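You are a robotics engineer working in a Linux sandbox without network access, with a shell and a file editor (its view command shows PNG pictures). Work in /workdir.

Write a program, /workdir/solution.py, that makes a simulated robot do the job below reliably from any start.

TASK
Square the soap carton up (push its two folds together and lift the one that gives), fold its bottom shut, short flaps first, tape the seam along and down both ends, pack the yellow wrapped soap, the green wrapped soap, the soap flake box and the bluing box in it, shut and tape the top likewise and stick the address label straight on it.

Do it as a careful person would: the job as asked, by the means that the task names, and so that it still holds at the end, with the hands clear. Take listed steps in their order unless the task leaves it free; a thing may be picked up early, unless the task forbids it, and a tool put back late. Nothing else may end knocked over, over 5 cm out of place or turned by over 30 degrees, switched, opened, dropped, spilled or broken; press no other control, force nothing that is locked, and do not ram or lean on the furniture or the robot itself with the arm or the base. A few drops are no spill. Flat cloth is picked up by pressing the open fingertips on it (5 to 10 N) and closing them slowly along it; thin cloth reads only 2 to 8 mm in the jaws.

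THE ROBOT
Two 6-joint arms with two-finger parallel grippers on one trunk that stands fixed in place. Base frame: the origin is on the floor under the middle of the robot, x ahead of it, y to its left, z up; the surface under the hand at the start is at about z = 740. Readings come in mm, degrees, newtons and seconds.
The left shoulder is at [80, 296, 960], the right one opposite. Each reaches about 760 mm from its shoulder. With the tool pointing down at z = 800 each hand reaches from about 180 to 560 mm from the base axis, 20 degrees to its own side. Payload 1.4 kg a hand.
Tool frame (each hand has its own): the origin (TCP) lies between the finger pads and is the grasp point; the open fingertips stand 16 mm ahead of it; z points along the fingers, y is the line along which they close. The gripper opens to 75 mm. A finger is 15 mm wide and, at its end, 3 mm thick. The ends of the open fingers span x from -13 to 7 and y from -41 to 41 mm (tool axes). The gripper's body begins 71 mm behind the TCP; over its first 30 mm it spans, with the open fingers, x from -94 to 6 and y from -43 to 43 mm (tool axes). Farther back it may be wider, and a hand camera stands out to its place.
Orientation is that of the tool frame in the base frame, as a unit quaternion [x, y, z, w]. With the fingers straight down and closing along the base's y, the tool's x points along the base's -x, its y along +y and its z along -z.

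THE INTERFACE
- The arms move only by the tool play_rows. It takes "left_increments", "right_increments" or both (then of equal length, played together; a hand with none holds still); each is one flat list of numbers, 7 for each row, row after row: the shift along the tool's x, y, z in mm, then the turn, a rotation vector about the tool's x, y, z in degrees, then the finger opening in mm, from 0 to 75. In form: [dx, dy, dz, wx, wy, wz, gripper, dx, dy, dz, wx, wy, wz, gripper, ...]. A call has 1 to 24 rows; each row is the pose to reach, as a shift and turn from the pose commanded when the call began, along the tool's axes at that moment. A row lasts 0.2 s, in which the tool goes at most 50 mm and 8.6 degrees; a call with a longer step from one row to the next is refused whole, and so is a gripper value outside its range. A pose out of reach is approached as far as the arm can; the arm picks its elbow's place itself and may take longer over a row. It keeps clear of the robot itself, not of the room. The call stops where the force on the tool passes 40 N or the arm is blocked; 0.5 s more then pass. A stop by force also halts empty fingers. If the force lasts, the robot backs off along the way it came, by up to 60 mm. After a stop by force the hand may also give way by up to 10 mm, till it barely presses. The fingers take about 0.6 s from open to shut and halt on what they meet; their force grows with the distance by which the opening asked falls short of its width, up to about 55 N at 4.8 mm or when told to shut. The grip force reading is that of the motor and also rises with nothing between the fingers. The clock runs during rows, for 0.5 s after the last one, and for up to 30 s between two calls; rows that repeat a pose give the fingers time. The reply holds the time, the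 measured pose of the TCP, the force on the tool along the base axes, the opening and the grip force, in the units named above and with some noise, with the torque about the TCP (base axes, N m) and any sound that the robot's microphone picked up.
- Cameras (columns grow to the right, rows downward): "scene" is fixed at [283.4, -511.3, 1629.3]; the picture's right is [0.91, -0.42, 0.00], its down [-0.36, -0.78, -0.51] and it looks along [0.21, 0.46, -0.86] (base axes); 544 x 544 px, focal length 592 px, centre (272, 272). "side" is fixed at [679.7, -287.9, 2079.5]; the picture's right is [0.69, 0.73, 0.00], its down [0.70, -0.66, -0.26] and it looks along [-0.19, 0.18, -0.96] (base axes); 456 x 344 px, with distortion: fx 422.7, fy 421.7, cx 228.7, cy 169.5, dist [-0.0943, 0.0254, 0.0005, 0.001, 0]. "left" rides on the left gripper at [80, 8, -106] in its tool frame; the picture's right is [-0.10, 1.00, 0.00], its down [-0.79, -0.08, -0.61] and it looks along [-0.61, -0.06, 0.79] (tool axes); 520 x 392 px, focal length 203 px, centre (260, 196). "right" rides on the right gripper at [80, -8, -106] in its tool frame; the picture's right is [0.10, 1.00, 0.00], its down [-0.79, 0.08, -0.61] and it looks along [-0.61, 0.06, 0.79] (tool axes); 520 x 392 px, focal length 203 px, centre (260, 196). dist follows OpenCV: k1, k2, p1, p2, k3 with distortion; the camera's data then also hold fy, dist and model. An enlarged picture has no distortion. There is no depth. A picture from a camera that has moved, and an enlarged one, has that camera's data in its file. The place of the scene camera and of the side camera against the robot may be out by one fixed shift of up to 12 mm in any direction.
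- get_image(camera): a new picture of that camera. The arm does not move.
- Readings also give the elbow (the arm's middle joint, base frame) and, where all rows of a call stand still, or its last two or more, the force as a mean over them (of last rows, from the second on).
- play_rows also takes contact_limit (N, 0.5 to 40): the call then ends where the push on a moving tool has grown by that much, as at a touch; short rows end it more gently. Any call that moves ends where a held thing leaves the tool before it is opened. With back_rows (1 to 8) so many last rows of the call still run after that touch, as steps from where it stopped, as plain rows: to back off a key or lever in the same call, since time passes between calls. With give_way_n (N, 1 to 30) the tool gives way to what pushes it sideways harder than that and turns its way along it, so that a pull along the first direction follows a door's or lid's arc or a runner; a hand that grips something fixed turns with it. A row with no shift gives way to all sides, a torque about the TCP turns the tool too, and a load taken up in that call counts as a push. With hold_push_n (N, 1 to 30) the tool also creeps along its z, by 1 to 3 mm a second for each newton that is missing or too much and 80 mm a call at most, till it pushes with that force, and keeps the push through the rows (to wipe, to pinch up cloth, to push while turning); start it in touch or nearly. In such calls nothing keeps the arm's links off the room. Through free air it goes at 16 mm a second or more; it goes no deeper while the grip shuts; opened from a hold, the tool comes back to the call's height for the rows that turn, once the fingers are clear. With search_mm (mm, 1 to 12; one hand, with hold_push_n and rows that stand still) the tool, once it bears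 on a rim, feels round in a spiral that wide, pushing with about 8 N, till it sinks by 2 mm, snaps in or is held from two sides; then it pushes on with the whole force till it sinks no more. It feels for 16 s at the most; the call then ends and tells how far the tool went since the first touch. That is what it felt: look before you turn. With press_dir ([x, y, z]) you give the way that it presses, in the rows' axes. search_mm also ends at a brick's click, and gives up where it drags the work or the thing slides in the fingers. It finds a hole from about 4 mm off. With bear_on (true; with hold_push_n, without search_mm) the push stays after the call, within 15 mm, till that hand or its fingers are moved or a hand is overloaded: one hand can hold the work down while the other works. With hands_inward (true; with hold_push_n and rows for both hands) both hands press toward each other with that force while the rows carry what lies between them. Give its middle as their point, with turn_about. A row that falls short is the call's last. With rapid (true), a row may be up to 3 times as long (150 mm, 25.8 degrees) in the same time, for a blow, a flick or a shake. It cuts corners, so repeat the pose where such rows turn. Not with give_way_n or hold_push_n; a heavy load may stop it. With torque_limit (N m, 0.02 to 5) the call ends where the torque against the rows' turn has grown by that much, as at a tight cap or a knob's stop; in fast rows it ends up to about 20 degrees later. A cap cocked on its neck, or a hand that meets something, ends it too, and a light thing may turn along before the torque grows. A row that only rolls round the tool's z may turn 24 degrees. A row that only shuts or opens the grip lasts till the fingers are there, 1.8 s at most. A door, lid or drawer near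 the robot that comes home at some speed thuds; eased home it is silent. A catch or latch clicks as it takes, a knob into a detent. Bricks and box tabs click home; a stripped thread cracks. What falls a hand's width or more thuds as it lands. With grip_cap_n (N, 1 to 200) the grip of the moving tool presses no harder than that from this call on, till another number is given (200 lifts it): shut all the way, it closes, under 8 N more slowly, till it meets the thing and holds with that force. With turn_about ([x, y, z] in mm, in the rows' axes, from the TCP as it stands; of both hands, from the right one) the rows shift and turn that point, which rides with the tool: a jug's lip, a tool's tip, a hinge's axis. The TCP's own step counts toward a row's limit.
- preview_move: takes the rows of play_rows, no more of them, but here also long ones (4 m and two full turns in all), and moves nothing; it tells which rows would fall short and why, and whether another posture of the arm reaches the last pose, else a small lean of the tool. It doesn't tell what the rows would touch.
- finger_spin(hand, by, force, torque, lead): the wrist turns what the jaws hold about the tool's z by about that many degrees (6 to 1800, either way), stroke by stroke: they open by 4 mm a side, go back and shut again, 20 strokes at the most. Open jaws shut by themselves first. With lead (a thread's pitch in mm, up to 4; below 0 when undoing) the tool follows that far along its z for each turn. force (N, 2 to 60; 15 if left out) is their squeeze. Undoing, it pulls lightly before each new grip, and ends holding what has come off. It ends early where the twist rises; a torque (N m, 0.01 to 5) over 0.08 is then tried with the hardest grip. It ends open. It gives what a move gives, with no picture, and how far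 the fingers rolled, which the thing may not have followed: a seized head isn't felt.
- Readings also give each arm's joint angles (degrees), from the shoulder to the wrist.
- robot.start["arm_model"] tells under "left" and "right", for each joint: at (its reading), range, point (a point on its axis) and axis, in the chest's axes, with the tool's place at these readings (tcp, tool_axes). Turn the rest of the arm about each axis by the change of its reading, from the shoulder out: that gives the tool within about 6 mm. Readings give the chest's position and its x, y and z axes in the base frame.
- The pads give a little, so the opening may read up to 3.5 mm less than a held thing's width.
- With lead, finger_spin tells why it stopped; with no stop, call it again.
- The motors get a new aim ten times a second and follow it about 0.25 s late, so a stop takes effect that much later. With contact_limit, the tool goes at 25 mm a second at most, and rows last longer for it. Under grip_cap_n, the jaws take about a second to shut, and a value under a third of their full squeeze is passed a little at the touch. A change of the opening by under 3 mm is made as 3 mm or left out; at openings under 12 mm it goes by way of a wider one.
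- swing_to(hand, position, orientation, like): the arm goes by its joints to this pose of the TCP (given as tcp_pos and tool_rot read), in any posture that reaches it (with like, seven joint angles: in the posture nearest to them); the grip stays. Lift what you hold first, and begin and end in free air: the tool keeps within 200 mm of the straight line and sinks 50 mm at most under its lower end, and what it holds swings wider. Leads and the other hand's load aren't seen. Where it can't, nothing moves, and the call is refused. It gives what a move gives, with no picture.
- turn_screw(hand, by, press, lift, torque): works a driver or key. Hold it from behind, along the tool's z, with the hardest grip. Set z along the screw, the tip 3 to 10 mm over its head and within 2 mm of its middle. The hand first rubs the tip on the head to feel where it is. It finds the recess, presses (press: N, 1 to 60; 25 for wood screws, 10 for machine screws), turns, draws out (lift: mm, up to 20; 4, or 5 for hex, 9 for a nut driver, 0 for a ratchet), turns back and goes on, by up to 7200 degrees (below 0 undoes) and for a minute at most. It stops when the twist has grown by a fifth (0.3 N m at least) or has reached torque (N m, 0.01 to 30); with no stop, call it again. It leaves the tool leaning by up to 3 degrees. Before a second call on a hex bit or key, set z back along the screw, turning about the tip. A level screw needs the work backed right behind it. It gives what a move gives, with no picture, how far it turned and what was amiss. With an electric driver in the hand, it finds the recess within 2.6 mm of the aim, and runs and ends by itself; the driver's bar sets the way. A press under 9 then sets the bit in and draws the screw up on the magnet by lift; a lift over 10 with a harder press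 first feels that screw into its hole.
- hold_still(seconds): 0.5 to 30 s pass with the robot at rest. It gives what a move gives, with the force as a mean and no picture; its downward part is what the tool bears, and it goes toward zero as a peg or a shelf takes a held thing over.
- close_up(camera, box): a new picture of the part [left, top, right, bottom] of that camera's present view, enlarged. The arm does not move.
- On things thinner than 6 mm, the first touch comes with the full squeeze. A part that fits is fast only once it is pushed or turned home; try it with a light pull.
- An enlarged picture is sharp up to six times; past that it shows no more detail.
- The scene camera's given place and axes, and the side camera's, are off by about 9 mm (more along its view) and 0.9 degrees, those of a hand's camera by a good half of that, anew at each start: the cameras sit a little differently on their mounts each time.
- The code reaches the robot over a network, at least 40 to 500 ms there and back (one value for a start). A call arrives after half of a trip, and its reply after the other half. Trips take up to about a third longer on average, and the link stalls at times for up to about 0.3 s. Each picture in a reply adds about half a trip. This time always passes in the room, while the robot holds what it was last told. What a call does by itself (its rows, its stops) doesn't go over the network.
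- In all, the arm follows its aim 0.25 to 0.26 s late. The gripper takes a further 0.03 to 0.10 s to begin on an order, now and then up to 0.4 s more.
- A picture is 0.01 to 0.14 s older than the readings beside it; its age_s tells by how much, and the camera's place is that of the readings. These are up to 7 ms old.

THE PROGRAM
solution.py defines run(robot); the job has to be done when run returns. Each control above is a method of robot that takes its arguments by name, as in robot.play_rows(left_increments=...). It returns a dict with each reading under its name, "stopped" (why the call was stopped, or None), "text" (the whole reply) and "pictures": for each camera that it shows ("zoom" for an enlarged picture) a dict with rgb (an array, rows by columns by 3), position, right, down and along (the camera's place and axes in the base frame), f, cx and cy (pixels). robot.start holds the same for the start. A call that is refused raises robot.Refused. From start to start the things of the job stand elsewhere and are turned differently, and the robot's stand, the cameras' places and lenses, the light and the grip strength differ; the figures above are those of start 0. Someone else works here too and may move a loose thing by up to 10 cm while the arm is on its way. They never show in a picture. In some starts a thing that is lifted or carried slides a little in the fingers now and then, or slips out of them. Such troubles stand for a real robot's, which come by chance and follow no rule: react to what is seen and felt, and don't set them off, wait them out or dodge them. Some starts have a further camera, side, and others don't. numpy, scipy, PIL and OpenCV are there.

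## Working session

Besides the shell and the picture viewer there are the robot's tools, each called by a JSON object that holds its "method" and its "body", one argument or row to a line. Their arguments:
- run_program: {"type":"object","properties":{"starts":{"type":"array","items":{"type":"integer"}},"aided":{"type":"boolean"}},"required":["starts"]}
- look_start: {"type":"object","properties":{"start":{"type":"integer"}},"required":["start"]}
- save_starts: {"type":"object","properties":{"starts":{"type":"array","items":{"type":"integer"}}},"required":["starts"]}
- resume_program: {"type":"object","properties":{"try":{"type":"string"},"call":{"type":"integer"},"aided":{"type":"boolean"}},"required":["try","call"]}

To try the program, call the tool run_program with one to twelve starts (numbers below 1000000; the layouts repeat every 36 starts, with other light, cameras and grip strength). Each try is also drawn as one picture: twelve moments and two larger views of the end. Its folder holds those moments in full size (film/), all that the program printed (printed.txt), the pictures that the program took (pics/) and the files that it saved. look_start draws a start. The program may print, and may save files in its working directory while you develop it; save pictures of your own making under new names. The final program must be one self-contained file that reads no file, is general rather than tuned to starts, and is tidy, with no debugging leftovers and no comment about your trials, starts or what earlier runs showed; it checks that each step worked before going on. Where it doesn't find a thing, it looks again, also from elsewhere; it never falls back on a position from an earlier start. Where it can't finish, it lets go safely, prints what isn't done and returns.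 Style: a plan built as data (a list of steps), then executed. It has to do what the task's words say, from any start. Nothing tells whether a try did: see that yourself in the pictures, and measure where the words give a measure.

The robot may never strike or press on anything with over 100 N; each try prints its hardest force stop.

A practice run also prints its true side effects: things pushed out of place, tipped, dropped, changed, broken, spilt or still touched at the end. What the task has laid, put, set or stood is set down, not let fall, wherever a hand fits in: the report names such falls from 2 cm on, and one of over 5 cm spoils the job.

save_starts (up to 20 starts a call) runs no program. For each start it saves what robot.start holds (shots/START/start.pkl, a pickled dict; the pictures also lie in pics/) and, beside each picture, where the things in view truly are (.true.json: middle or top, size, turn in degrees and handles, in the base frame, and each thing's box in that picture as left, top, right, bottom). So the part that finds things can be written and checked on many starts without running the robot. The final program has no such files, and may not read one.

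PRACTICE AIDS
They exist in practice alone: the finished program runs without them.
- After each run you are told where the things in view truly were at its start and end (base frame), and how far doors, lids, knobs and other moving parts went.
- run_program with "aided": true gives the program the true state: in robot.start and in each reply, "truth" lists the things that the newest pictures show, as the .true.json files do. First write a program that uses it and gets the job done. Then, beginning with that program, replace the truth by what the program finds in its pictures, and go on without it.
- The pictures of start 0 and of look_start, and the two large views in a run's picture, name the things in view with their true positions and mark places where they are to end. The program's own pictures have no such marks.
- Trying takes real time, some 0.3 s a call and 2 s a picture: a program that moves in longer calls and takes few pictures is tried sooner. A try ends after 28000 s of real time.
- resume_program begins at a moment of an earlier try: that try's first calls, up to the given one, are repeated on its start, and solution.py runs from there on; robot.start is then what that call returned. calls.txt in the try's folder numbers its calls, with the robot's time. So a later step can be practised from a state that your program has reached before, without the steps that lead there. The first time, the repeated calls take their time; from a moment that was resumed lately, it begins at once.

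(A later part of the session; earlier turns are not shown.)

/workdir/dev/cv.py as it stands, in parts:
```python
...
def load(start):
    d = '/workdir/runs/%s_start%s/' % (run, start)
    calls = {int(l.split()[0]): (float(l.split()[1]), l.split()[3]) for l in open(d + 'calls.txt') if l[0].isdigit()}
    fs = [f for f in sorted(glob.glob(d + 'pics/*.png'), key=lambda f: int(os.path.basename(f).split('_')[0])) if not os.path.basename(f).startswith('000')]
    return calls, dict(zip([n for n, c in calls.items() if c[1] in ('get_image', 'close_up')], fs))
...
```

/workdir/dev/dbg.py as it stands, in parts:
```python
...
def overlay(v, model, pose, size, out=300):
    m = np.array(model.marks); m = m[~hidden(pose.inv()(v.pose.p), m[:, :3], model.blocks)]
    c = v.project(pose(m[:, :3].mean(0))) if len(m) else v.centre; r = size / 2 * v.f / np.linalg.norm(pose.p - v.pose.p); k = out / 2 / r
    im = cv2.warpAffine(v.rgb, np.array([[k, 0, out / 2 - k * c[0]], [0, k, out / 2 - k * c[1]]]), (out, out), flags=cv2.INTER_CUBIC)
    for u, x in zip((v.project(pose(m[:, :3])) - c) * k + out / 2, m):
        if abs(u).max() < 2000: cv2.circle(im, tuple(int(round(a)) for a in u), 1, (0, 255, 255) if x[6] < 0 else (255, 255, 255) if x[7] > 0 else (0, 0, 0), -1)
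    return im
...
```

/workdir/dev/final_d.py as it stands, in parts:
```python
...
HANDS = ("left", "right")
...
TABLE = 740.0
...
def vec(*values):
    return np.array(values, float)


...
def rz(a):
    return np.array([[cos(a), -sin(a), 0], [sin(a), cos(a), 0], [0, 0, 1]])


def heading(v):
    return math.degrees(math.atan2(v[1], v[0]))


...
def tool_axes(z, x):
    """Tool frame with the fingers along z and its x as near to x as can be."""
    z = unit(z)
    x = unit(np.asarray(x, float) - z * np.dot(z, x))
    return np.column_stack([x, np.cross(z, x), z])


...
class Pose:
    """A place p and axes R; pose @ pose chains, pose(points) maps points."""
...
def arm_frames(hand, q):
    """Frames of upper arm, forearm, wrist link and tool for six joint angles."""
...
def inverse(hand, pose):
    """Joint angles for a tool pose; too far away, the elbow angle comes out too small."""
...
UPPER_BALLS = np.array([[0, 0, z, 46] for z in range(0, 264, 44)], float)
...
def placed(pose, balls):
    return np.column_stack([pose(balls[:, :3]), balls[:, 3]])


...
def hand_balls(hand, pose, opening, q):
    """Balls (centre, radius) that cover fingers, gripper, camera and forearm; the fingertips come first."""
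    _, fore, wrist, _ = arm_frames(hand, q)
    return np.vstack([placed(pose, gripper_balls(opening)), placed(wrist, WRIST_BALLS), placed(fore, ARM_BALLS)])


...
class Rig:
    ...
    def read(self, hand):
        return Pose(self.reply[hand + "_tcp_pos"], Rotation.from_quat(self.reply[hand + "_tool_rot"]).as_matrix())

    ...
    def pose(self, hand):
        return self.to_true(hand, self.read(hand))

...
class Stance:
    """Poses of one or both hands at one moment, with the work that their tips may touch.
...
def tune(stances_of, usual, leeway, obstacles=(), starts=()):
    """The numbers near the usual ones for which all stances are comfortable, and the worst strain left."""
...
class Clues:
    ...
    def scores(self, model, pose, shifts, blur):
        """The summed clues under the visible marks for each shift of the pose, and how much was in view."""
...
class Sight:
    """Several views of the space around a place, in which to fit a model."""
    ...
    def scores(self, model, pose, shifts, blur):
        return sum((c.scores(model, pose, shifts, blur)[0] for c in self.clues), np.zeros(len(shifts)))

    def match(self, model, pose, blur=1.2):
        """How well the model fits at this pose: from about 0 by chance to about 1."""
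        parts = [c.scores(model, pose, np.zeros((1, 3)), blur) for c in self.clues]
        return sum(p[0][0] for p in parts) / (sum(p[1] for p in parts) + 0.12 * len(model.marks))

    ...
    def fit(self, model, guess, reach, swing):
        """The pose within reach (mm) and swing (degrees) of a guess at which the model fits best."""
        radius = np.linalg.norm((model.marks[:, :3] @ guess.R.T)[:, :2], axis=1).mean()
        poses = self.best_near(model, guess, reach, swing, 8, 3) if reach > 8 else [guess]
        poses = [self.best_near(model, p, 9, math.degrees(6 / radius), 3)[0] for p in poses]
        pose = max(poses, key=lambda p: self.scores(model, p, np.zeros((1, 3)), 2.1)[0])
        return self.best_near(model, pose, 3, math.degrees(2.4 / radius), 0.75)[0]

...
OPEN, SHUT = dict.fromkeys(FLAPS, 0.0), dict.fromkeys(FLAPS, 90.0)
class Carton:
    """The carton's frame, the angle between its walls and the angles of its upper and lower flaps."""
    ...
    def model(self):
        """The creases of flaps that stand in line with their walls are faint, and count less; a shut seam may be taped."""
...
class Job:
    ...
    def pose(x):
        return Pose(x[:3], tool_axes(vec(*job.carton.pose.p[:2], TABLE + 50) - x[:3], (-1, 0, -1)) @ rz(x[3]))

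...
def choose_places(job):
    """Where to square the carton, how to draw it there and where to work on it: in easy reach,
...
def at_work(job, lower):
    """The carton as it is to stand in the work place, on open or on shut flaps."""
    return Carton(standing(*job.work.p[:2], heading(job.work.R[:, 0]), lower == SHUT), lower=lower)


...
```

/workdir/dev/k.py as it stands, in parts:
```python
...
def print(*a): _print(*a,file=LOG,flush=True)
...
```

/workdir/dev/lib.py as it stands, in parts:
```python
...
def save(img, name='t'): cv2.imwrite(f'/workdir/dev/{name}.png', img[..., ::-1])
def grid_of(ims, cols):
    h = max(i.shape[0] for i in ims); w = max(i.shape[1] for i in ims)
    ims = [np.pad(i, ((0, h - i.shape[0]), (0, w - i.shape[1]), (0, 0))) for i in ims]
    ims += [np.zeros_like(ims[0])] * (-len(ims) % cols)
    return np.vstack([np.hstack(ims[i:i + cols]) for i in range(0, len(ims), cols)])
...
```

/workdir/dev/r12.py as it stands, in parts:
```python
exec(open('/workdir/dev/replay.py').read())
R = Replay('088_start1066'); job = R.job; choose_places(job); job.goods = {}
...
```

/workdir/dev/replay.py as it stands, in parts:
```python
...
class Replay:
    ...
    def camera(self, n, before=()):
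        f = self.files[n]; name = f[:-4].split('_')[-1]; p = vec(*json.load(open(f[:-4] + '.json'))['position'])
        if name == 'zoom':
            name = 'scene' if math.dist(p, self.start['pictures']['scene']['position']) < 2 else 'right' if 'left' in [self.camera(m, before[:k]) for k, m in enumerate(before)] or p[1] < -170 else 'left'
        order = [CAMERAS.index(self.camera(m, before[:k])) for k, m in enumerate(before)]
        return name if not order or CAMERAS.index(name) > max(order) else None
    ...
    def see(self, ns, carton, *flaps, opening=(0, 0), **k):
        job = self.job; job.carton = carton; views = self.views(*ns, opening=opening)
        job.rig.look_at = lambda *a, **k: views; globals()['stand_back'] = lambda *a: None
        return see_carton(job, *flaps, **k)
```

View /workdir/dev/t.png

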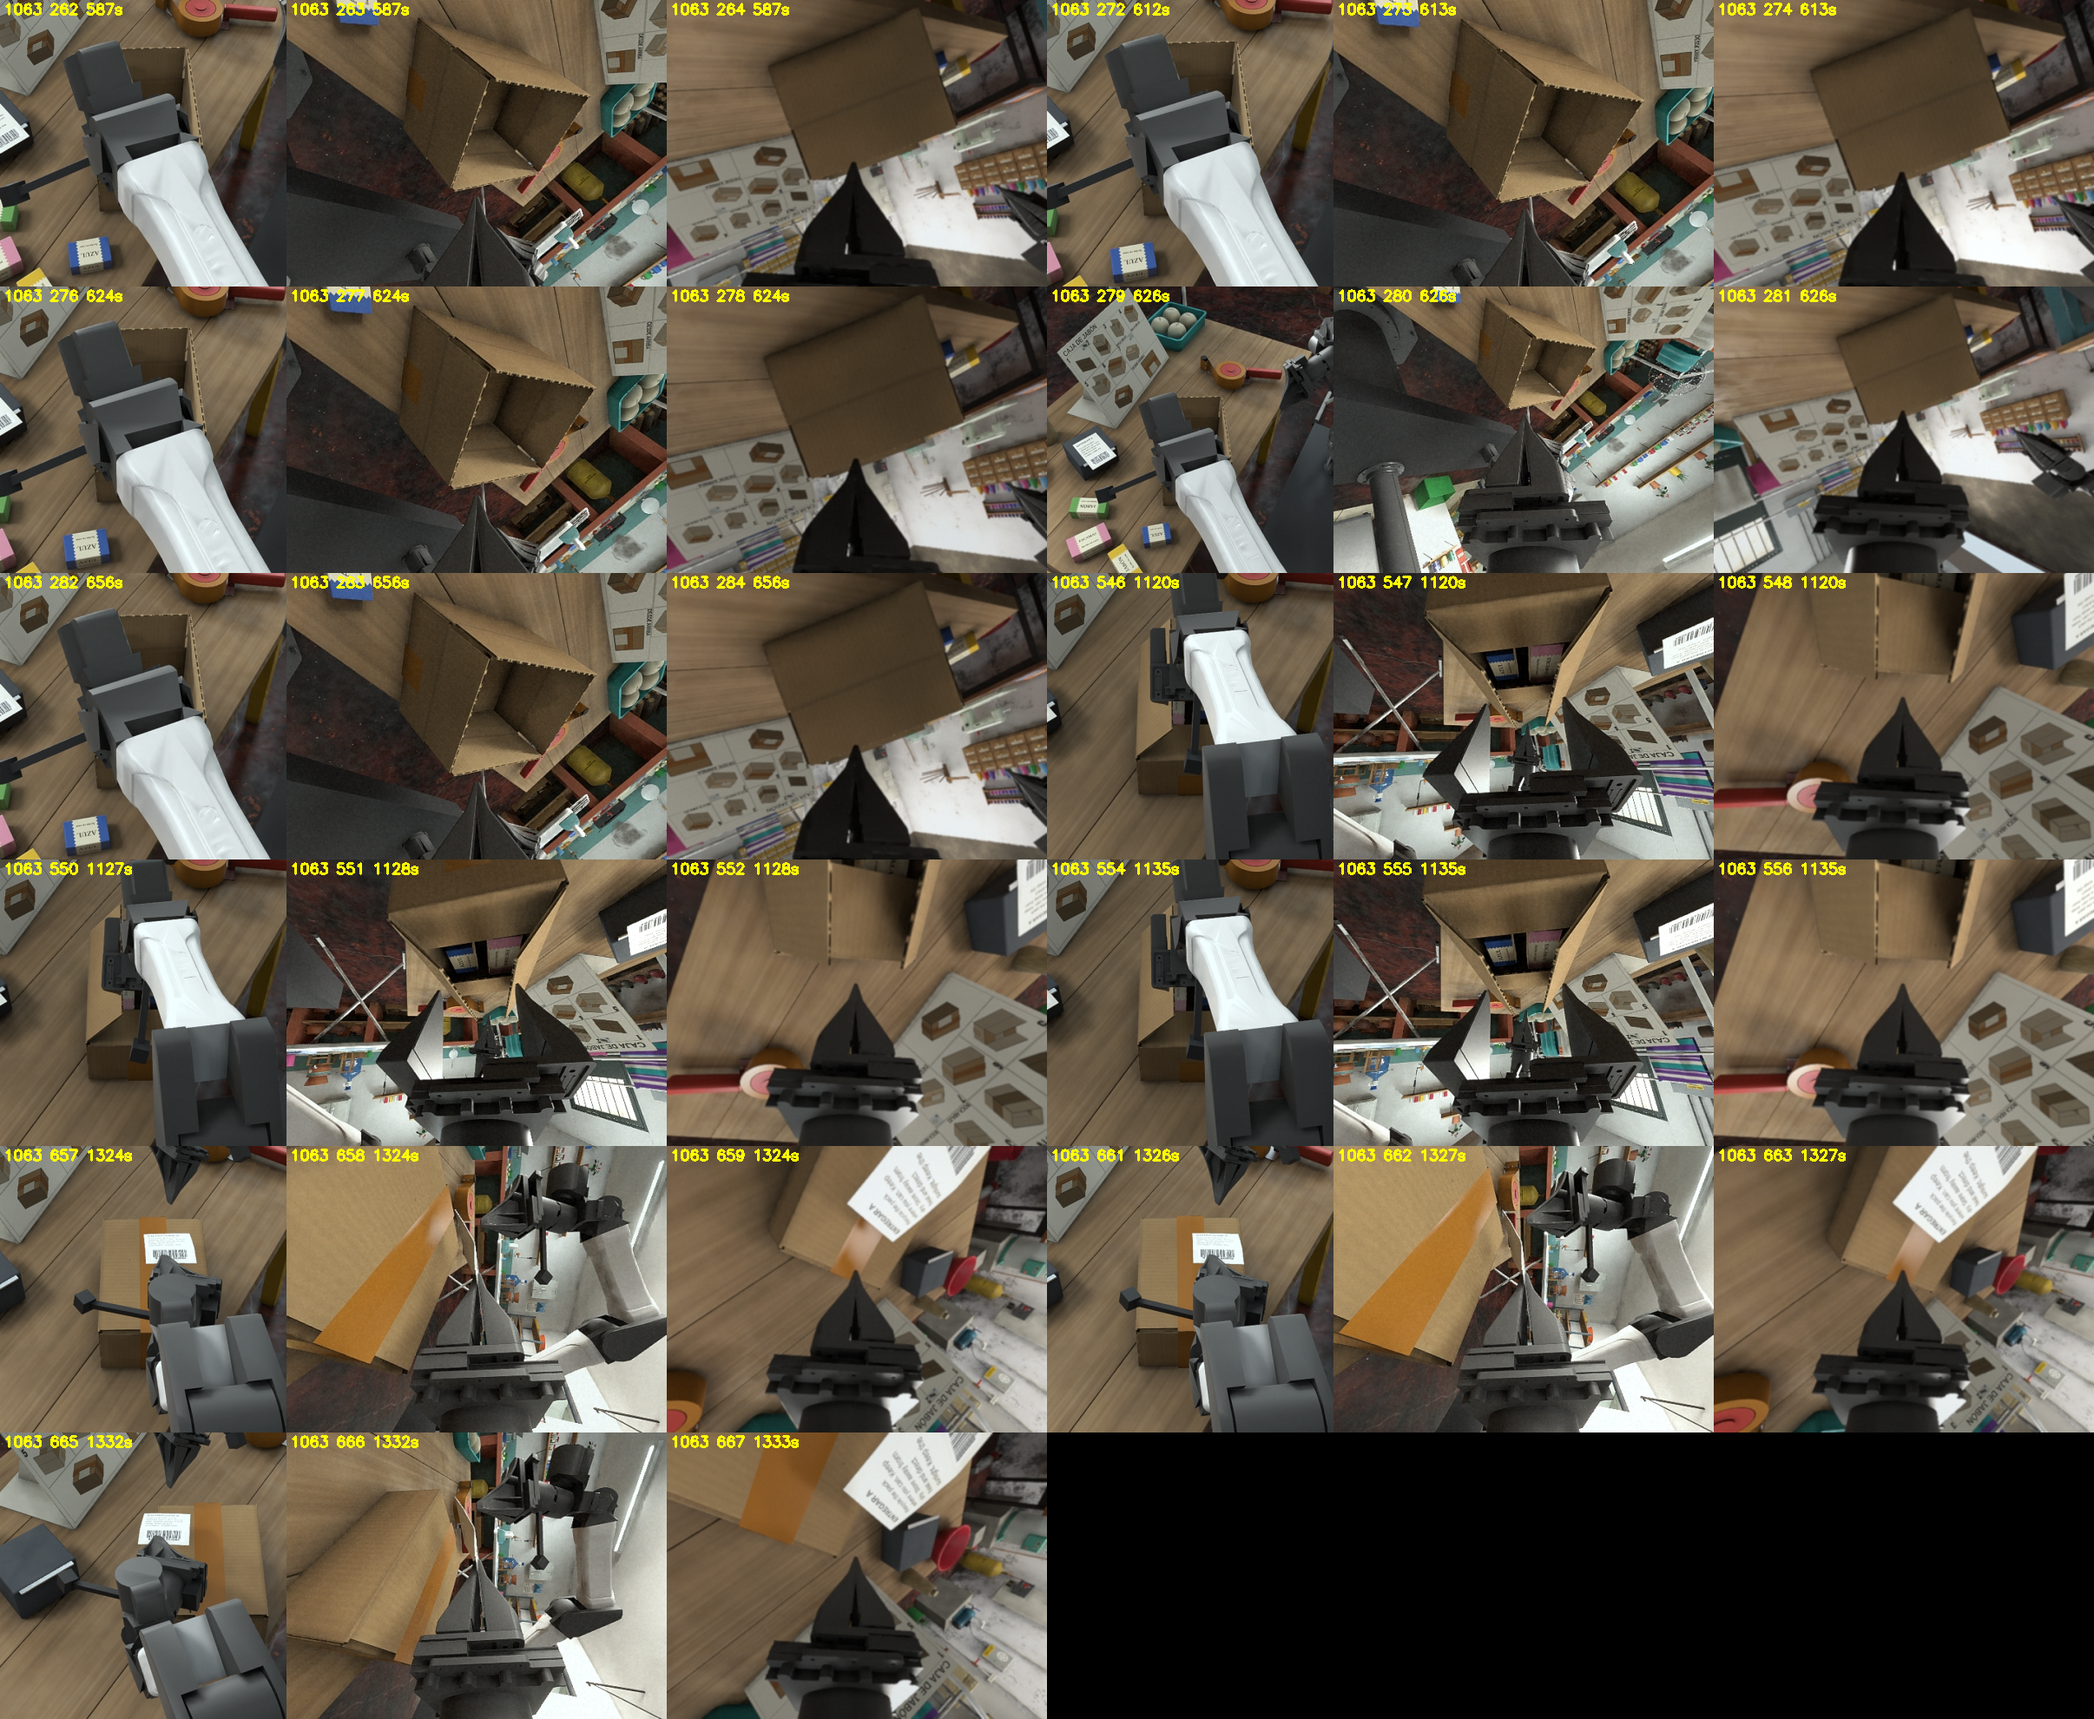

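```bash
cd /workdir; sed -n 87,122p src/j_job.py; cat src/p_label.py; python3 - <<'E'
import glob, json
for d in sorted(glob.glob('/workdir/runs/08[1378]_start*')):
    j=json.load(open(d+'/pics/000_scene.json')); n=sum(1 for l in open(d+'/printed.txt') if 'not to be seen' in l or 'stay in place' in l)
    print(d[-13:], [round(v) for v in j['position']], n, end=' | ')
E
```

```text
def survey(job):
    """Calibrates arms and cameras by views of the table, and finds all things in them."""
    rig = job.rig
    views = look_round(job)
    calibration = calibrate(views, rig.nominal_mounts)
    log('calibrated', calibration['good'], calibration['miss'])  # DEV
    if min(calibration["good"][h] for h in HANDS) < 150:
        raise Trouble("the cameras show too little of the table")
    rig.adopt(calibration)
    Stance.offsets = rig.offsets
    dump('survey.pkl', dict(views=[plain(v) for v in views], start=list(DEV.truth.values())))  # DEV
    middle = level_grid(np.arange(330, 640, 10.0), np.arange(-450, 250, 10.0), TABLE)
    for camera in CAMERAS:
        tints = [chroma(v.sample(v.rgb, middle))[v.sees(middle)] for v in views if v.camera == camera]
        rig.casts[camera] = np.median(np.vstack(tints), axis=0) - WOOD
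    for view in views:
        view.cast = rig.casts[view.camera]
    table = job.table = Table(views)
    for name in sorted(GOODS):
        job.goods[name] = sure(find_good(views, table, name, job.other_goods(name)), THING_MATCH, name)
    job.feeder = sure(find_label(views, table), THING_MATCH, "label")
    job.gun = job.gun_home = sure(find_gun(views, table), THING_MATCH - 0.1, "tape gun")
    job.carton = Carton(sure(find_flat(views, table), CARTON_MATCH, "carton"), 2.0)
    job.clutter = table.clutter(views, [b for blocks in job.things().values() for b in blocks])
    dev_survey(job, views)  # DEV


def stand_back(job, hands=HANDS):
    """Takes hands to where they look down on the carton and leave the scene camera's view of it free."""
    def pose(x):
        return Pose(x[:3], tool_axes(vec(*job.carton.pose.p[:2], TABLE + 50) - x[:3], (-1, 0, -1)) @ rz(x[3]))

    job.travel({h: pose(tune(lambda x: [Stance({h: pose(x)}, openings={h: 75})], LOOKOUT[h], (25, 25, 20, 20), job.obstacles())[0])
                for h in hands}, rest=2)



# ---------------------------------------------------------------- the label

LABEL_PLACE = Pose((-40, 5, LONG_HINGE + BOARD / 2), rz(-90))


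def label_clamp(tilt):
    """The frame of the fingertips on the label's free end, in the label's frame; its x runs down between the pads."""
    return Pose((16 - LABEL[0] / 2, 0, 0), ry(tilt))


def label_grip(swing, side, flipped):
    """The left hand in the frame of its fingertips, swung aside in the plane of the pads."""
    axes = rz(-swing) @ tool_axes((1, 0, 0), (0, -1 if flipped else 1, 0))
    return Pose(vec(0, limited(side, 20), 0) - axes @ vec(0, 0, 16), axes)


def laying_label(job, grip, tilt, forth, up):
    return job.carton.pose @ LABEL_PLACE @ Pose((forth, 0, up)) @ label_clamp(tilt) @ grip


def on_label(job, along, gap=0.0):
    """The closed right hand on the label as it lies on the carton."""
    box = job.carton.pose
    return touching(leaning(box, -25, -22, -60), (box @ LABEL_PLACE)((along, 0, 0)), UP, gap)


def label_plan(job):
    """The clamp and grip with which the hand keeps clear of the carton, at the feeder and in laying the label."""
    plans = []
    for flipped in (False, True):
        def stances(x):
            clamp, grip = label_clamp(25 + limited(x[2], 18)), label_grip(*x[:2], flipped)
            for back, up in ((55, 18), (25, 0), (0, 0), (50, 80)):
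                pose = job.feeder @ Pose((-back, 0, up)) @ clamp @ grip
                yield Stance({"left": pose}, openings={"left": 22}, others=job.carton.blocks())
            for place in ((10, 8, 85), (10, 7, 38), (20, 3, 22), (30, 0, 6), (30, -75, 45)):
                yield Stance({"left": laying_label(job, grip, *place), "right": on_label(job, 42)}, job.carton.blocks())

        x, left = tune(stances, (0, 0, 0), (16, 9, 5), job.obstacles("feeder", "carton"), [(40, 10, 10), (-20, 10, 10)])
        plans.append((left + np.abs(x) @ (0.06, 0, 0.2) + 2 * flipped, label_clamp(25 + limited(x[2], 18)), label_grip(*x[:2], flipped)))
        log('  label', flipped, x, round(left, 1))  # DEV
    return min(plans, key=lambda plan: plan[0])[1:]


def take_label(job):
    rig = job.rig
    for _ in range(3):
        expected, (clamp, grip) = job.feeder, label_plan(job)
        grasp = clamp @ grip
        job.travel({"left": expected @ Pose((-55, 0, 18)) @ grasp}, {"left": 22}, rest=2)
        pose = see_close(job, label_model(), expected, 180, "left")
        job.feeder = pose or search(job, find_label, "label")
        if pose and sum(pose.gap(expected)) < 18:
            break
    else:
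        raise Trouble("the label does not stay in place")
    for back, step in ((25, 15), (0, 8)):
        pose = job.feeder @ Pose((-back, 0, 0)) @ grasp
        rig.go("left", pose, step=step, rest=1)
        rig.settle("left", pose)
    rig.set_grip("left", 0, rest=4, grip_cap_n=200)
    st(rig, 'label grip')  # DEV
    offset = job.feeder.inv()(rig.pose("left").p) - grasp.p
    balls = np.array([(x, y, (-57 - x) / 3, 14) for x in (-20, 15, 48) for y in (-26, 0, 26)])
    job.take_up("left", "label", label_clamp(25) @ grip.shifted(offset * (1, 1, 0)), balls)
    rig.go("left", *[job.feeder @ Pose((-back, 0, up)) @ grasp for back, up in ((10, 10), (25, 25), (40, 45), (50, 80))], step=8)
    st(rig, 'label off')  # DEV
    if rig.opening("left") < 0.15 and see_close(job, label_model(), job.feeder, 180, "left", THING_MATCH + 0.1):
        job.let_be("left", None)
        raise Trouble("the fingers missed the label")


def stick_label(job):
    """The left hand lays the label's far end on the carton, the right presses it on, and then all of it."""
    rig = job.rig
    if "left" not in job.holding:
        take_label(job)
    laying = functools.partial(laying_label, job, label_clamp(25).inv() @ job.holding["left"][1])
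    finger = functools.partial(on_label, job)

    def press(along):
        rig.go("right", finger(along, 20), finger(along), pushing("right", finger(along), -6 * UP), step=13, rest=2)

    approach(job, lambda: ({"left": laying(10, 8, 85), "right": finger(110, 60)}, None), {"right": 0})
    rig.go("left", laying(10, 8, 62), step=12, rest=1)
    rig.settle("left", laying(10, 8, 62), within=1)
    lag = Pose(rig.aim["left"].p - rig.pose("left").p)
    rig.go("left", *[lag @ laying(*place) for place in ((10, 7, 38), (20, 3, 22), (30, 0, 6))], step=7, rest=1)
    press(42)
    rig.set_grip("left", 14, rest=2)
    job.let_be("left", None)
    rig.go("left", laying(30, -15, 6), step=5)
    rig.go("left", laying(30, -40, 8), laying(30, -75, 45), step=15)
    for along in (14, -14, -43):
        rig.go("right", rig.pose("right").shifted(10 * UP), step=14)
        press(along)
    rig.go("right", finger(-43, 30), finger(20, 80), step=20)


def check_label(job):
    stand_back(job)
    see_carton(job)
    goal = job.carton.pose @ LABEL_PLACE
    model = Model([Block(Pose(), LABEL)], 10)
    model.add_spots("white", 1.0, np.linspace(-50, 50, 8), (-33, 33), [0.2])
    pose, match = best_fit(job.rig.look_at(goal.p, 260), model, [goal], 140, 32, 30)
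    log('label on carton', goal.inv()(pose.p), goal.gap(pose), match)  # DEV
    if match < THING_MATCH or goal.gap(pose)[1] > 8:
        raise Trouble("the label does not lie straight on the carton")
081_start1010 [192, -769, 1535] 1 | 081_start1011 [186, -776, 1448] 0 | 081_start1012 [-23, -771, 1427] 0 | 081_start1013 [87, -1288, 1953] 0 | 081_start1014 [143, 462, 1661] 0 | 081_start1016 [131, 673, 1961] 0 | 081_start1025 [293, -721, 1586] 0 | 081_start1026 [298, -785, 1412] 0 | 081_start1027 [310, -869, 1468] 0 | 081_start1028 [140, -692, 1469] 0 | 081_start1029 [92, -692, 1472] 0 | 081_start1030 [314, 672, 1609] 7 | 083_start1031 [11, -700, 1565] 0 | 083_start1032 [261, -686, 1504] 0 | 083_start1033 [242, 588, 1611] 0 | 083_start1034 [-24, -1014, 1693] 0 | 083_start1035 [-5, -661, 1434] 0 | 083_start1036 [162, -744, 1524] 0 | 083_start1037 [-203, 474, 2026] 0 | 083_start1038 [53, -789, 1447] 1 | 083_start1039 [53, 399, 1668] 0 | 083_start1040 [-60, 288, 1669] 0 | 083_start1041 [56, -856, 1391] 6 | 083_start1042 [288, -732, 1554] 0 | 087_start1043 [392, -900, 1368] 0 | 087_start1044 [315, -649, 1512] 0 | 087_start1045 [952, 497, 1804] 1 | 087_start1046 [930, -422, 1644] 0 | 087_start1047 [258, -745, 1515] 0 | 087_start1048 [73, -729, 1547] 0 | 087_start1049 [346, -646, 1590] 0 | 087_start1050 [104, -600, 1597] 0 | 087_start1051 [172, -711, 1393] 0 | 087_start1052 [183, 489, 1665] 0 | 087_start1053 [402, 573, 1478] 0 | 087_start1054 [225, -761, 1496] 0 | 088_start1055 [22, -690, 1408] 0 | 088_start1056 [134, -777, 1411] 0 | 088_start1057 [194, -1003, 1674] 0 | 088_start1058 [280, -737, 1498] 0 | 088_start1059 [174, -579, 1570] 0 | 088_start1060 [914, 419, 1615] 0 | 088_start1061 [103, -1058, 1677] 0 | 088_start1062 [173, -797, 1324] 0 | 088_start1063 [111, 406, 1651]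 3 | 088_start1064 [258, -1008, 1712] 0 | 088_start1065 [786, -511, 1588] 0 | 088_start1066 [298, -702, 1419] 0 | 
```

```bash
cd /workdir; export OMP_NUM_THREADS=1 OPENBLAS_NUM_THREADS=1; cat > dev/r13.py <<'E'
exec(open('/workdir/dev/replay.py').read())
R = Replay('088_start1063'); job = R.job; choose_places(job); job.goods = {}
print('offsets', job.rig.offsets, 'scene', job.rig.scene.pose.p - job.rig.scene.told.p)
ims = []
def show(job, views, seen, match, flaps):
    s = Sight(views, seen.pose.p, 280, [])
    parts = [(k.view.camera[0], *[round(float(np.ravel(v)[0]),1) for v in k.scores(seen.model(), seen.pose, np.zeros((1,3)), 1.2)]) for k in s.clues]
    own = [(v.camera[0], (lambda p: (*(p.p-seen.pose.p)[:2].round().tolist(), round(Sight([v], seen.pose.p, 280, []).match(seen.model(), p),2)))(Sight([v], seen.pose.p, 280, []).fit(seen.model(), seen.pose, 24, 4))) for v in views]
    print('   m=%.3f' % match, seen.pose.p.round(1), round(heading(seen.pose.R[:,1])-90,1), parts, own)
    if len(ims) < 3*(NS.index(ns)+1): ims.extend(overlay(v, seen.model(), seen.pose, 420) for v in views)
dev_carton = show
up = at_work(job, SHUT)
aj = at_work(job, SHUT); aj.pose = Pose((433,-191,792.25), rz(31)); aj.upper = dict(left=104., right=90., far=42., near=42.)
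sh = at_work(job, SHUT); sh.pose = aj.pose; sh.upper = dict(SHUT)
L = [((262,263,264), up, (0,0), 32), ((272,273,274), up, (0,0), 32), ((546,547,548), aj, (75,0), 16), ((550,551,552), aj, (75,0), 16), ((624,625,626), sh, (0,52), 32), ((657,658,659), sh, (0,0), 16), ((661,662,663), sh, (0,0), 16)]
NS = [l[0] for l in L]
for ns, c, op, reach in L:
    print(ns)
    try: R.see(ns, Carton(c.pose, 90, dict(c.upper), dict(c.lower)), reach=reach, swing=8 if reach>16 else 5, opening=op)
    except Trouble as e: print(e)
save(grid_of(ims, 6))
E
python3 dev/r13.py
```

```text
calibrated {'left': 1172, 'right': 848, 'scene': 177} 0.22330174042324494
places [ 440. -198.  740.] 0.0 route 2 work [ 429. -175.  740.] cost 7.9 5.3
offsets {'left': array([-0.5, -0.3,  0. ,  1. ,  0.5, -0. ]), 'right': array([ 1.6, -1. ,  0.2, -1.5,  3.1, -1.8])} scene [-1.5 -8.9 -8.8]
(262, 263, 264)
   weak 0.15
   m=0.149 [ 429.8 -183.8  792.2] 32.9 [('s', 11.7, 59.3), ('l', 28.8, 133.6), ('r', 11.8, 96.1)] [('s', (1.0, 5.0, np.float64(0.18))), ('l', (-4.0, 4.0, np.float64(0.2))), ('r', (6.0, 4.0, np.float64(0.15)))]
   weak 0.15
   m=0.149 [ 429.8 -183.8  792.2] 32.9 [('s', 11.7, 59.3), ('l', 28.8, 133.6), ('r', 11.8, 96.1)] [('s', (1.0, 5.0, np.float64(0.18))), ('l', (-4.0, 4.0, np.float64(0.2))), ('r', (6.0, 4.0, np.float64(0.15)))]
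(272, 273, 274)
   weak 0.14
   m=0.140 [ 429.8 -181.5  792.2] 33.2 [('s', 19.4, 61.5), ('l', 22.4, 137.9), ('r', 9.1, 92.3)] [('s', (0.0, 4.0, np.float64(0.18))), ('l', (-4.0, 3.0, np.float64(0.19))), ('r', (6.0, 4.0, np.float64(0.16)))]
   weak 0.14
   m=0.140 [ 429.8 -181.5  792.2] 33.2 [('s', 19.4, 61.5), ('l', 22.4, 137.9), ('r', 9.1, 92.3)] [('s', (0.0, 4.0, np.float64(0.18))), ('l', (-4.0, 3.0, np.float64(0.19))), ('r', (6.0, 4.0, np.float64(0.16)))]
(546, 547, 548)
   weak 0.14
   m=0.140 [ 433.8 -191.   792.2] 31.4 [('r', 1.8, 41.8), ('s', 27.8, 57.9), ('l', 8.4, 99.7)] [('s', (-2.0, 1.0, np.float64(0.24))), ('l', (-2.0, -17.0, np.float64(0.11))), ('r', (-10.0, -2.0, np.float64(0.1)))]
   weak 0.14
   m=0.140 [ 433.8 -191.   792.2] 31.4 [('r', 1.8, 41.8), ('s', 27.8, 57.9), ('l', 8.4, 99.7)] [('s', (-2.0, 1.0, np.float64(0.24))), ('l', (-2.0, -17.0, np.float64(0.11))), ('r', (-10.0, -2.0, np.float64(0.1)))]
(550, 551, 552)
   weak 0.15
   m=0.154 [ 427.8 -191.8  792.2] 28.5 [('r', 8.1, 44.3), ('s', 22.5, 55.9), ('l', 11.3, 99.9)] [('s', (4.0, 2.0, np.float64(0.23))), ('l', (14.0, -10.0, np.float64(0.1))), ('r', (-4.0, -1.0, np.float64(0.1)))]
   weak 0.15
   m=0.154 [ 427.8 -191.8  792.2] 28.5 [('r', 8.1, 44.3), ('s', 22.5, 55.9), ('l', 11.3, 99.9)] [('s', (4.0, 2.0, np.float64(0.23))), ('l', (14.0, -10.0, np.float64(0.1))), ('r', (-4.0, -1.0, np.float64(0.1)))]
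(624, 625, 626)
   weak 0.17
   m=0.169 [ 453.2 -187.   792.2] 30.8 [('s', 6.2, 27.6), ('l', 4.3, 124.3), ('r', 23.9, 87.6)] [('s', (-17.0, -10.0, np.float64(0.14))), ('l', (-26.0, -9.0, np.float64(0.17))), ('r', (-6.0, 9.0, np.float64(0.16)))]
(657, 658, 659)
   weak 0.18
   m=0.184 [ 433.8 -191.   792.2] 31.0 [('r', -1.1, 60.2), ('l', -0.3, 61.3), ('s', 35.2, 80.3)] [('s', (1.0, -1.0, np.float64(0.23))), ('l', (-8.0, -4.0, np.float64(0.16))), ('r', (16.0, -1.0, np.float64(0.09)))]
(661, 662, 663)
   weak 0.15
   m=0.154 [ 434.5 -195.5  792.2] 33.9 [('r', -2.4, 61.5), ('l', -0.0, 63.7), ('s', 30.8, 81.2)] [('s', (0.0, 4.0, np.float64(0.23))), ('l', (-9.0, 0.0, np.float64(0.18))), ('r', (14.0, 4.0, np.float64(0.1)))]
   weak 0.15
   m=0.154 [ 434.5 -195.5  792.2] 33.9 [('r', -2.4, 61.5), ('l', -0.0, 63.7), ('s', 30.8, 81.2)] [('s', (0.0, 4.0, np.float64(0.23))), ('l', (-9.0, 0.0, np.float64(0.18))), ('r', (14.0, 4.0, np.float64(0.1)))]
```

View /workdir/dev/t.png

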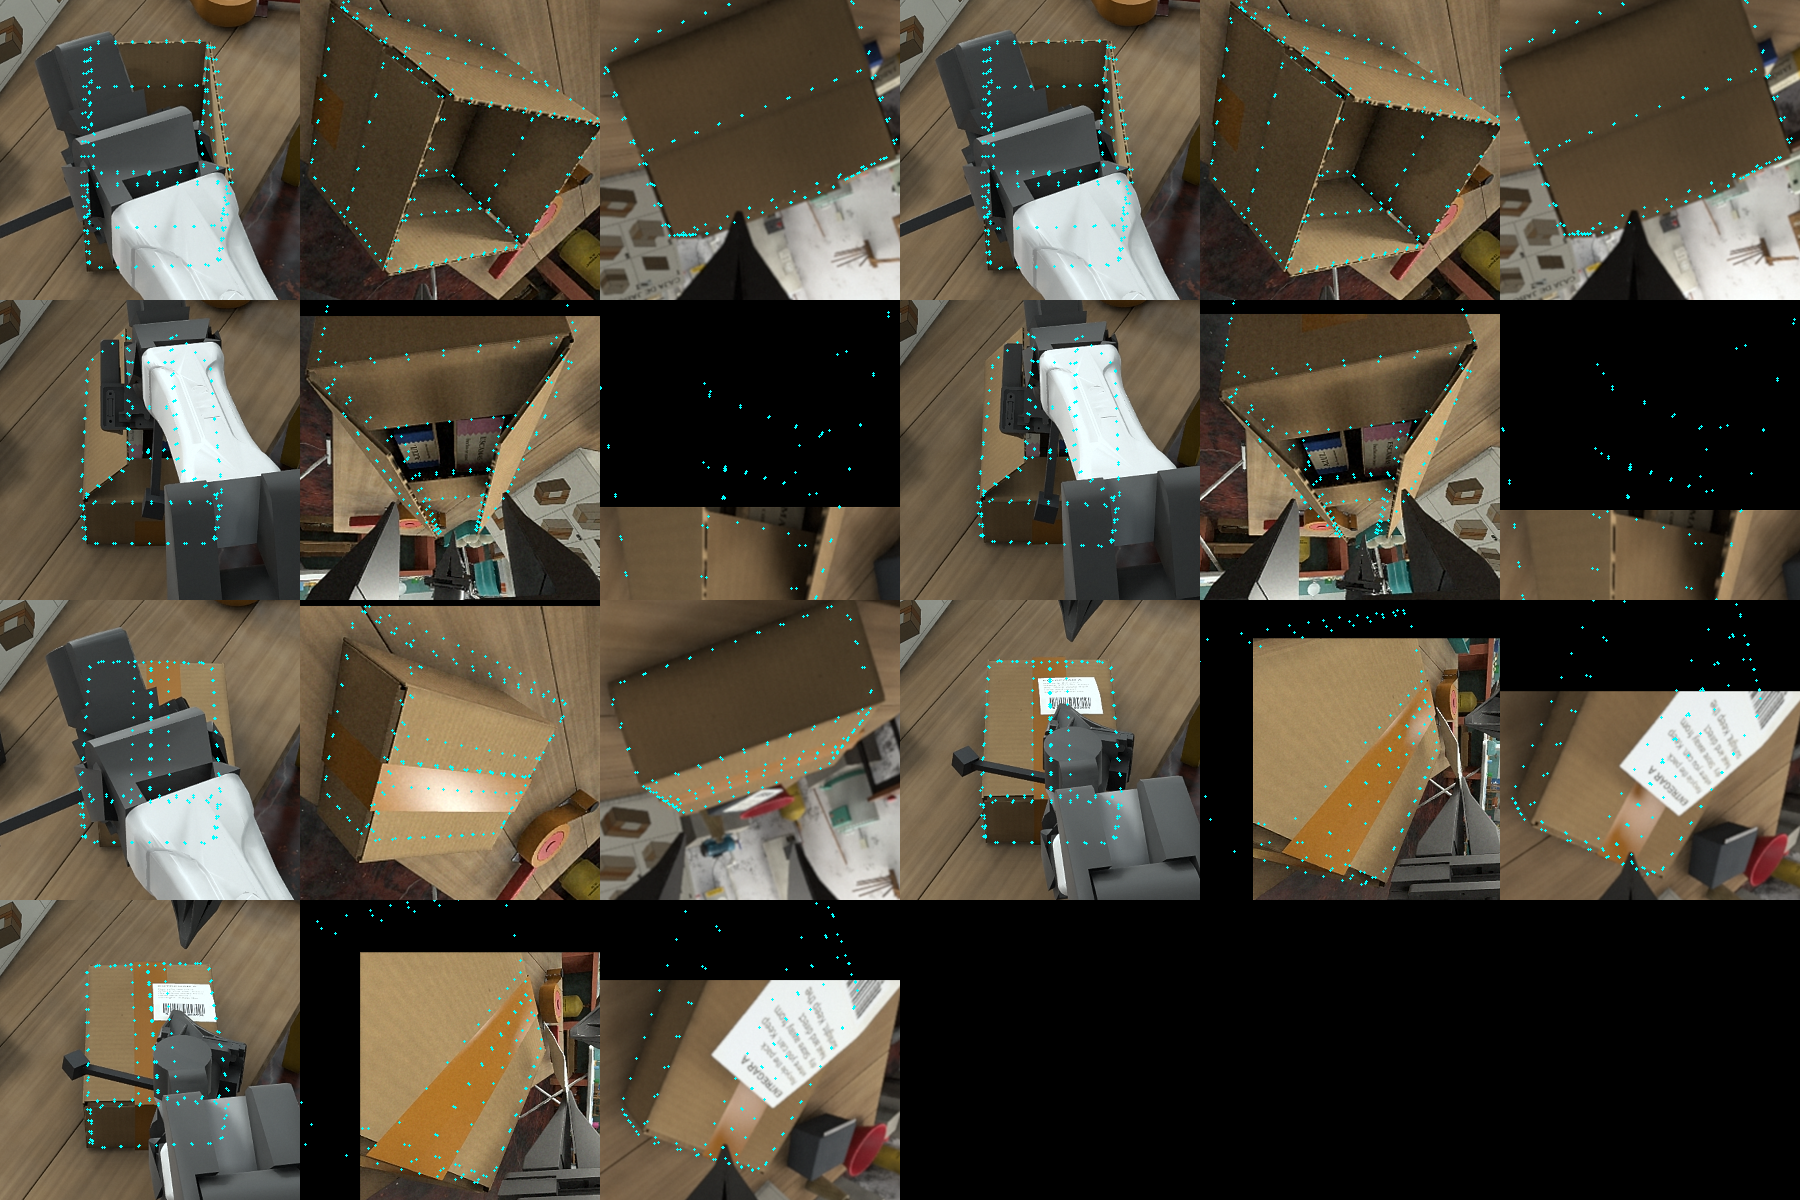

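```bash
cd /workdir; export OMP_NUM_THREADS=1 OPENBLAS_NUM_THREADS=1; sed -n 1,110p src/e_plan.py; grep -n "def mask_out" -A16 src/*.py; grep -n "stand_back\|LOOKOUT" src/*.py
```

```text
# ---------------------------------------------------------------- choosing postures

class Stance:
    """Poses of one or both hands at one moment, with the work that their tips may touch.
    Poses that are only commanded, in order to press on something, need to clear nothing but the robot."""

    offsets = dict.fromkeys(HANDS, np.zeros(6))

    def __init__(self, poses, work=(), openings=None, held=(), others=(), commanded=False, apart=25):
        self.poses, self.work, self.openings, self.held = poses, list(work), openings or {}, held
        self.others, self.commanded, self.apart = list(others), commanded, apart


COMFORT = vec(10, 10, 14, 10, 10, 12)


def own_clearances(hand, q, opening, balls):
    """Clearances to the robot's body: as they are, or as the robot reckons them by its readings if that is less."""
    room, read = clearances(balls, ROBOT), q - Stance.offsets[hand]
    if room.min() > 50:
        return room
    return np.minimum(room, 5 + clearances(hand_balls(hand, forward(hand, read), opening, read), ROBOT))


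def strain(stance, obstacles):
    """How far joints and clearances fall short of what is comfortable; all zero if they don't."""
    parts, bodies = [], []
    for hand, pose in stance.poses.items():
        q, opening = inverse(hand, pose), stance.openings.get(hand, 0)
        parts.append(1.5 * (COMFORT - np.minimum(q - SAFE_RANGE[:, 0], SAFE_RANGE[:, 1] - q)))
        bodies.append(hand_balls(hand, pose, opening, q))
        parts.append(14 - own_clearances(hand, q, opening, bodies[-1]))
        if stance.commanded:
            continue
        behind_tips = np.linalg.norm(gripper_balls(opening)[:, [0, 2]] - (0, 15), axis=1)
        wanted = np.r_[np.clip(0.2 * behind_tips - 3, -3, 12), np.full(9, 15)]
        parts.append(wanted - clearances(bodies[-1], stance.work + [TABLE_TOP]))
        parts.append(14 - clearances(bodies[-1], obstacles + stance.others))
    if len(stance.held):
        parts.append(10 - clearances(stance.held, obstacles + ROBOT))
        bodies[-1] = np.vstack([bodies[-1], stance.held])
    if len(bodies) == 2:
        parts.append(stance.apart - balls_apart(*bodies))
    return np.maximum(np.concatenate(parts), 0)


def worst(stances, obstacles):
    return max(strain(stance, obstacles).max() for stance in stances)


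def minimise(residuals, x, rounds=14, longest=1.5):
    """Damped Gauss-Newton steps on the sum of squares; gives the numbers and their residuals."""
    now, damping = residuals(x), 1.0
    for _ in range(rounds):
        slopes = np.array([residuals(x + d) - now for d in 0.02 * np.eye(len(x))]).T / 0.02
        for _ in range(5):
            step = np.linalg.solve(slopes.T @ slopes + damping * np.eye(len(x)), -slopes.T @ now)
            step *= min(1.0, longest / (np.abs(step).max() + 1e-9))
            after = residuals(x + step)
            if after @ after < now @ now:
                break
            damping, longest = 5 * damping, 0.6 * np.abs(step).max()
        else:
            break
        gain, x, now, damping = now @ now - after @ after, x + step, after, damping / 3
        if gain < 0.3 + 0.01 * (now @ now):
            break
    return x, now


def tune(stances_of, usual, leeway, obstacles=(), starts=()):
    """The numbers near the usual ones for which all stances are comfortable, and the worst strain left."""
    usual, leeway, best = np.array(usual, float), np.array(leeway, float), None

    def residuals(x):
        return np.concatenate([2 * x] + [strain(s, list(obstacles)) for s in stances_of(usual + leeway * x)])

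    for first in (usual, *starts):
        x, left = minimise(residuals, (np.array(first) - usual) / leeway)
        if best is None or left @ left < best[0]:
            best = left @ left, usual + leeway * x, left[len(x):].max()
        if best[2] < 3:
            break
    return best[1:]


def leaning(frame, toward, left, spin):
    """Fingers down in a frame, the hand spun about them and then leant along its x and y."""
    return frame.R @ turn((-left, toward, 0)) @ rz(spin) @ DOWN


# ---------------------------------------------------------------- ways through free air

class Space:
    """Tells which joint angles of one arm keep clear of blocks and of the other arm."""

    def __init__(self, rig, hand, blocks, other, opening, held):
        self.hand, self.blocks, self.other = hand, list(blocks) + ROBOT + [TABLE_TOP], other
        self.opening, self.held = opening, held
        self.low, self.high = (SAFE_RANGE + rig.offsets[hand][:, None] + (2, -2)).T
        self.ends = []

    def balls(self, q):
        pose = forward(self.hand, q)
        return np.vstack([hand_balls(self.hand, pose, self.opening, q), placed(pose, self.held)])

    def room(self, q):
        balls = self.balls(q)
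        own = own_clearances(self.hand, q, self.opening, balls[:len(balls) - len(self.held)])
src/c_calib.py:26:    def mask_out(self, balls):
src/c_calib.py-27-        """Marks the pixels in which these balls show as not free."""
src/c_calib.py-28-        rows, columns = self.free.shape
src/c_calib.py-29-        rays = self.rays(np.stack(np.meshgrid(np.arange(1.5, columns, 4), np.arange(1.5, rows, 4)), -1))
src/c_calib.py-30-        offsets = balls[:, :3] - self.pose.p
src/c_calib.py-31-        far, radius = np.linalg.norm(offsets, axis=1), balls[:, 3] + 6
src/c_calib.py-32-        tangent = np.where(far > radius + 25, np.sqrt(np.abs(far ** 2 - radius ** 2)), np.inf)
src/c_calib.py-33-        covered = (rays / np.linalg.norm(rays, axis=2, keepdims=True) @ offsets.T > tangent).any(2)
src/c_calib.py-34-        covered = cv2.morphologyEx(covered.astype(np.uint8), cv2.MORPH_CLOSE, np.ones((5, 5)))
src/c_calib.py-35-        self.free = 1 - cv2.resize(covered, (columns, rows), interpolation=cv2.INTER_NEAREST)
src/c_calib.py-36-
src/c_calib.py-37-    def sample(self, image, points, smooth=cv2.INTER_LINEAR):
src/c_calib.py-38-        """Values of an image of this view at a two-dimensional array of points."""
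src/c_calib.py-39-        pixels = np.clip(self.project(points), -1e4, 1e4).astype(np.float32)
src/c_calib.py-40-        return cv2.remap(image, pixels[..., 0], pixels[..., 1], smooth)
src/c_calib.py-41-
src/c_calib.py-42-    def sees(self, points):
src/j_job.py:11:LOOKOUT = {"left": (345, 65, 1085, 100), "right": (255, -355, 952, 0)}
src/j_job.py:114:def stand_back(job, hands=HANDS):
src/j_job.py:119:    job.travel({h: pose(tune(lambda x: [Stance({h: pose(x)}, openings={h: 75})], LOOKOUT[h], (25, 25, 20, 20), job.obstacles())[0])
src/j_job.py:163:        stand_back(job)
src/l_square.py:215:    stand_back(job)
src/m_turn.py:87:    stand_back(job)
src/n_flaps.py:97:    stand_back(job, creasing)
src/o_tape.py:257:    stand_back(job)
src/o_tape.py:261:    stand_back(job)
src/p_label.py:102:    stand_back(job)
src/y_run.py:62:    stand_back(job)
```

```bash
cd /workdir; export OMP_NUM_THREADS=1 OPENBLAS_NUM_THREADS=1; cat > dev/r14.py <<'E'
exec(open('/workdir/dev/lib.py').read())
import json
eyes = sorted({tuple(round(v) for v in json.load(open(f))['position']) for f in glob.glob('/workdir/runs/*/pics/000_scene.json') + glob.glob('/workdir/shots/*/pics/*scene.json')})
print(len(eyes))
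box = Pose((430,-185,792), rz(35))
pts = box(np.array([(x,y,z) for x in (-87,0,87) for y in (-120,-40,40,120) for z in (50,)] + [(x,y,z) for x in (-87,87) for y in (-120,120) for z in (-50,135)]))
def pose(x): return Pose(x[:3], tool_axes(vec(*box.p[:2], TABLE + 50) - x[:3], (-1, 0, -1)) @ rz(x[3]))
def share(h, P, eye):
    q = inverse(h, P); B = np.vstack([hand_balls(h, P, 75, q), placed(arm_frames(h, q)[0], UPPER_BALLS)])
    rays = pts - eye; rays /= np.linalg.norm(rays, axis=1, keepdims=True); off = B[:, :3] - eye
    return (rays @ off.T > np.sqrt((off**2).sum(1) - (B[:,3]+6)**2)).any(1).mean()
C = {'left': [(345,65,1085,100), (330,180,1050,100), (250,120,980,100), (250,60,950,100), (450,150,1050,100), (500,100,1040,100), (400,230,1030,100), (280,200,980,100), (540,150,1020,100)], 'right': [(255,-355,952,0), (350,-450,1000,0)]}
for h in HANDS:
    P = []
    for c in C[h]:
        x, s = tune(lambda x: [Stance({h: pose(x)}, openings={h: 75})], c, (25,25,20,20)); P.append(pose(x)); print(h, c, x.round(), round(s,1), inverse(h, pose(x)).round())
    T = np.array([[share(h, p, vec(*e)) for p in P] for e in eyes])
    for e, t in zip(eyes, T):
        if t[0] > 0.2: print('  ', e, (t*100).round().astype(int))
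    print('mean', T.mean(0).round(2), 'n>0.3', (T>0.3).sum(0))
E
python3 dev/r14.py
```

```text
168Traceback (most recent call last):
  File "/workdir/dev/r14.py", line 16, in <module>
    x, s = tune(lambda x: [Stance({h: pose(x)}, openings={h: 75})], c, (25,25,20,20)); P.append(pose(x)); print(h, c, x.round(), round(s,1), inverse(h, pose(x)).round())
           ~~~~^^^^^^^^^^^^^^^^^^^^^^^^^^^^^^^^^^^^^^^^^^^^^^^^^^^^^^^^^^^^^^^^^^^^^^
  File "/workdir/dev/dbg.py", line 165, in tune
    x, DEV.strain = _tune0(*a, **k); return x, DEV.strain
                    ~~~~~~^^^^^^^^^
  File "/workdir/src/e_plan.py", line 80, in tune
    x, left = minimise(residuals, (np.array(first) - usual) / leeway)
              ~~~~~~~~^^^^^^^^^^^^^^^^^^^^^^^^^^^^^^^^^^^^^^^^^^^^^^^
  File "/workdir/src/e_plan.py", line 54, in minimise
    now, damping = residuals(x), 1.0
                   ~~~~~~~~~^^^
  File "/workdir/src/e_plan.py", line 77, in residuals
    return np.concatenate([2 * x] + [strain(s, list(obstacles)) for s in stances_of(usual + leeway * x)])
                                     ~~~~~~^^^^^^^^^^^^^^^^^^^^
  File "/workdir/src/e_plan.py", line 39, in strain
    parts.append(14 - clearances(bodies[-1], obstacles + stance.others))
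                      ~~~~~~~~~~^^^^^^^^^^^^^^^^^^^^^^^^^^^^^^^^^^^^^^^
  File "/workdir/src/b_shape.py", line 57, in clearances
    places, axes, sizes = (np.array(v) for v in zip(*[(b.pose.p, b.pose.R, b.size) for b in blocks]))
    ^^^^^^^^^^^^^^^^^^^
ValueError: not enough values to unpack (expected 3, got 0)
```

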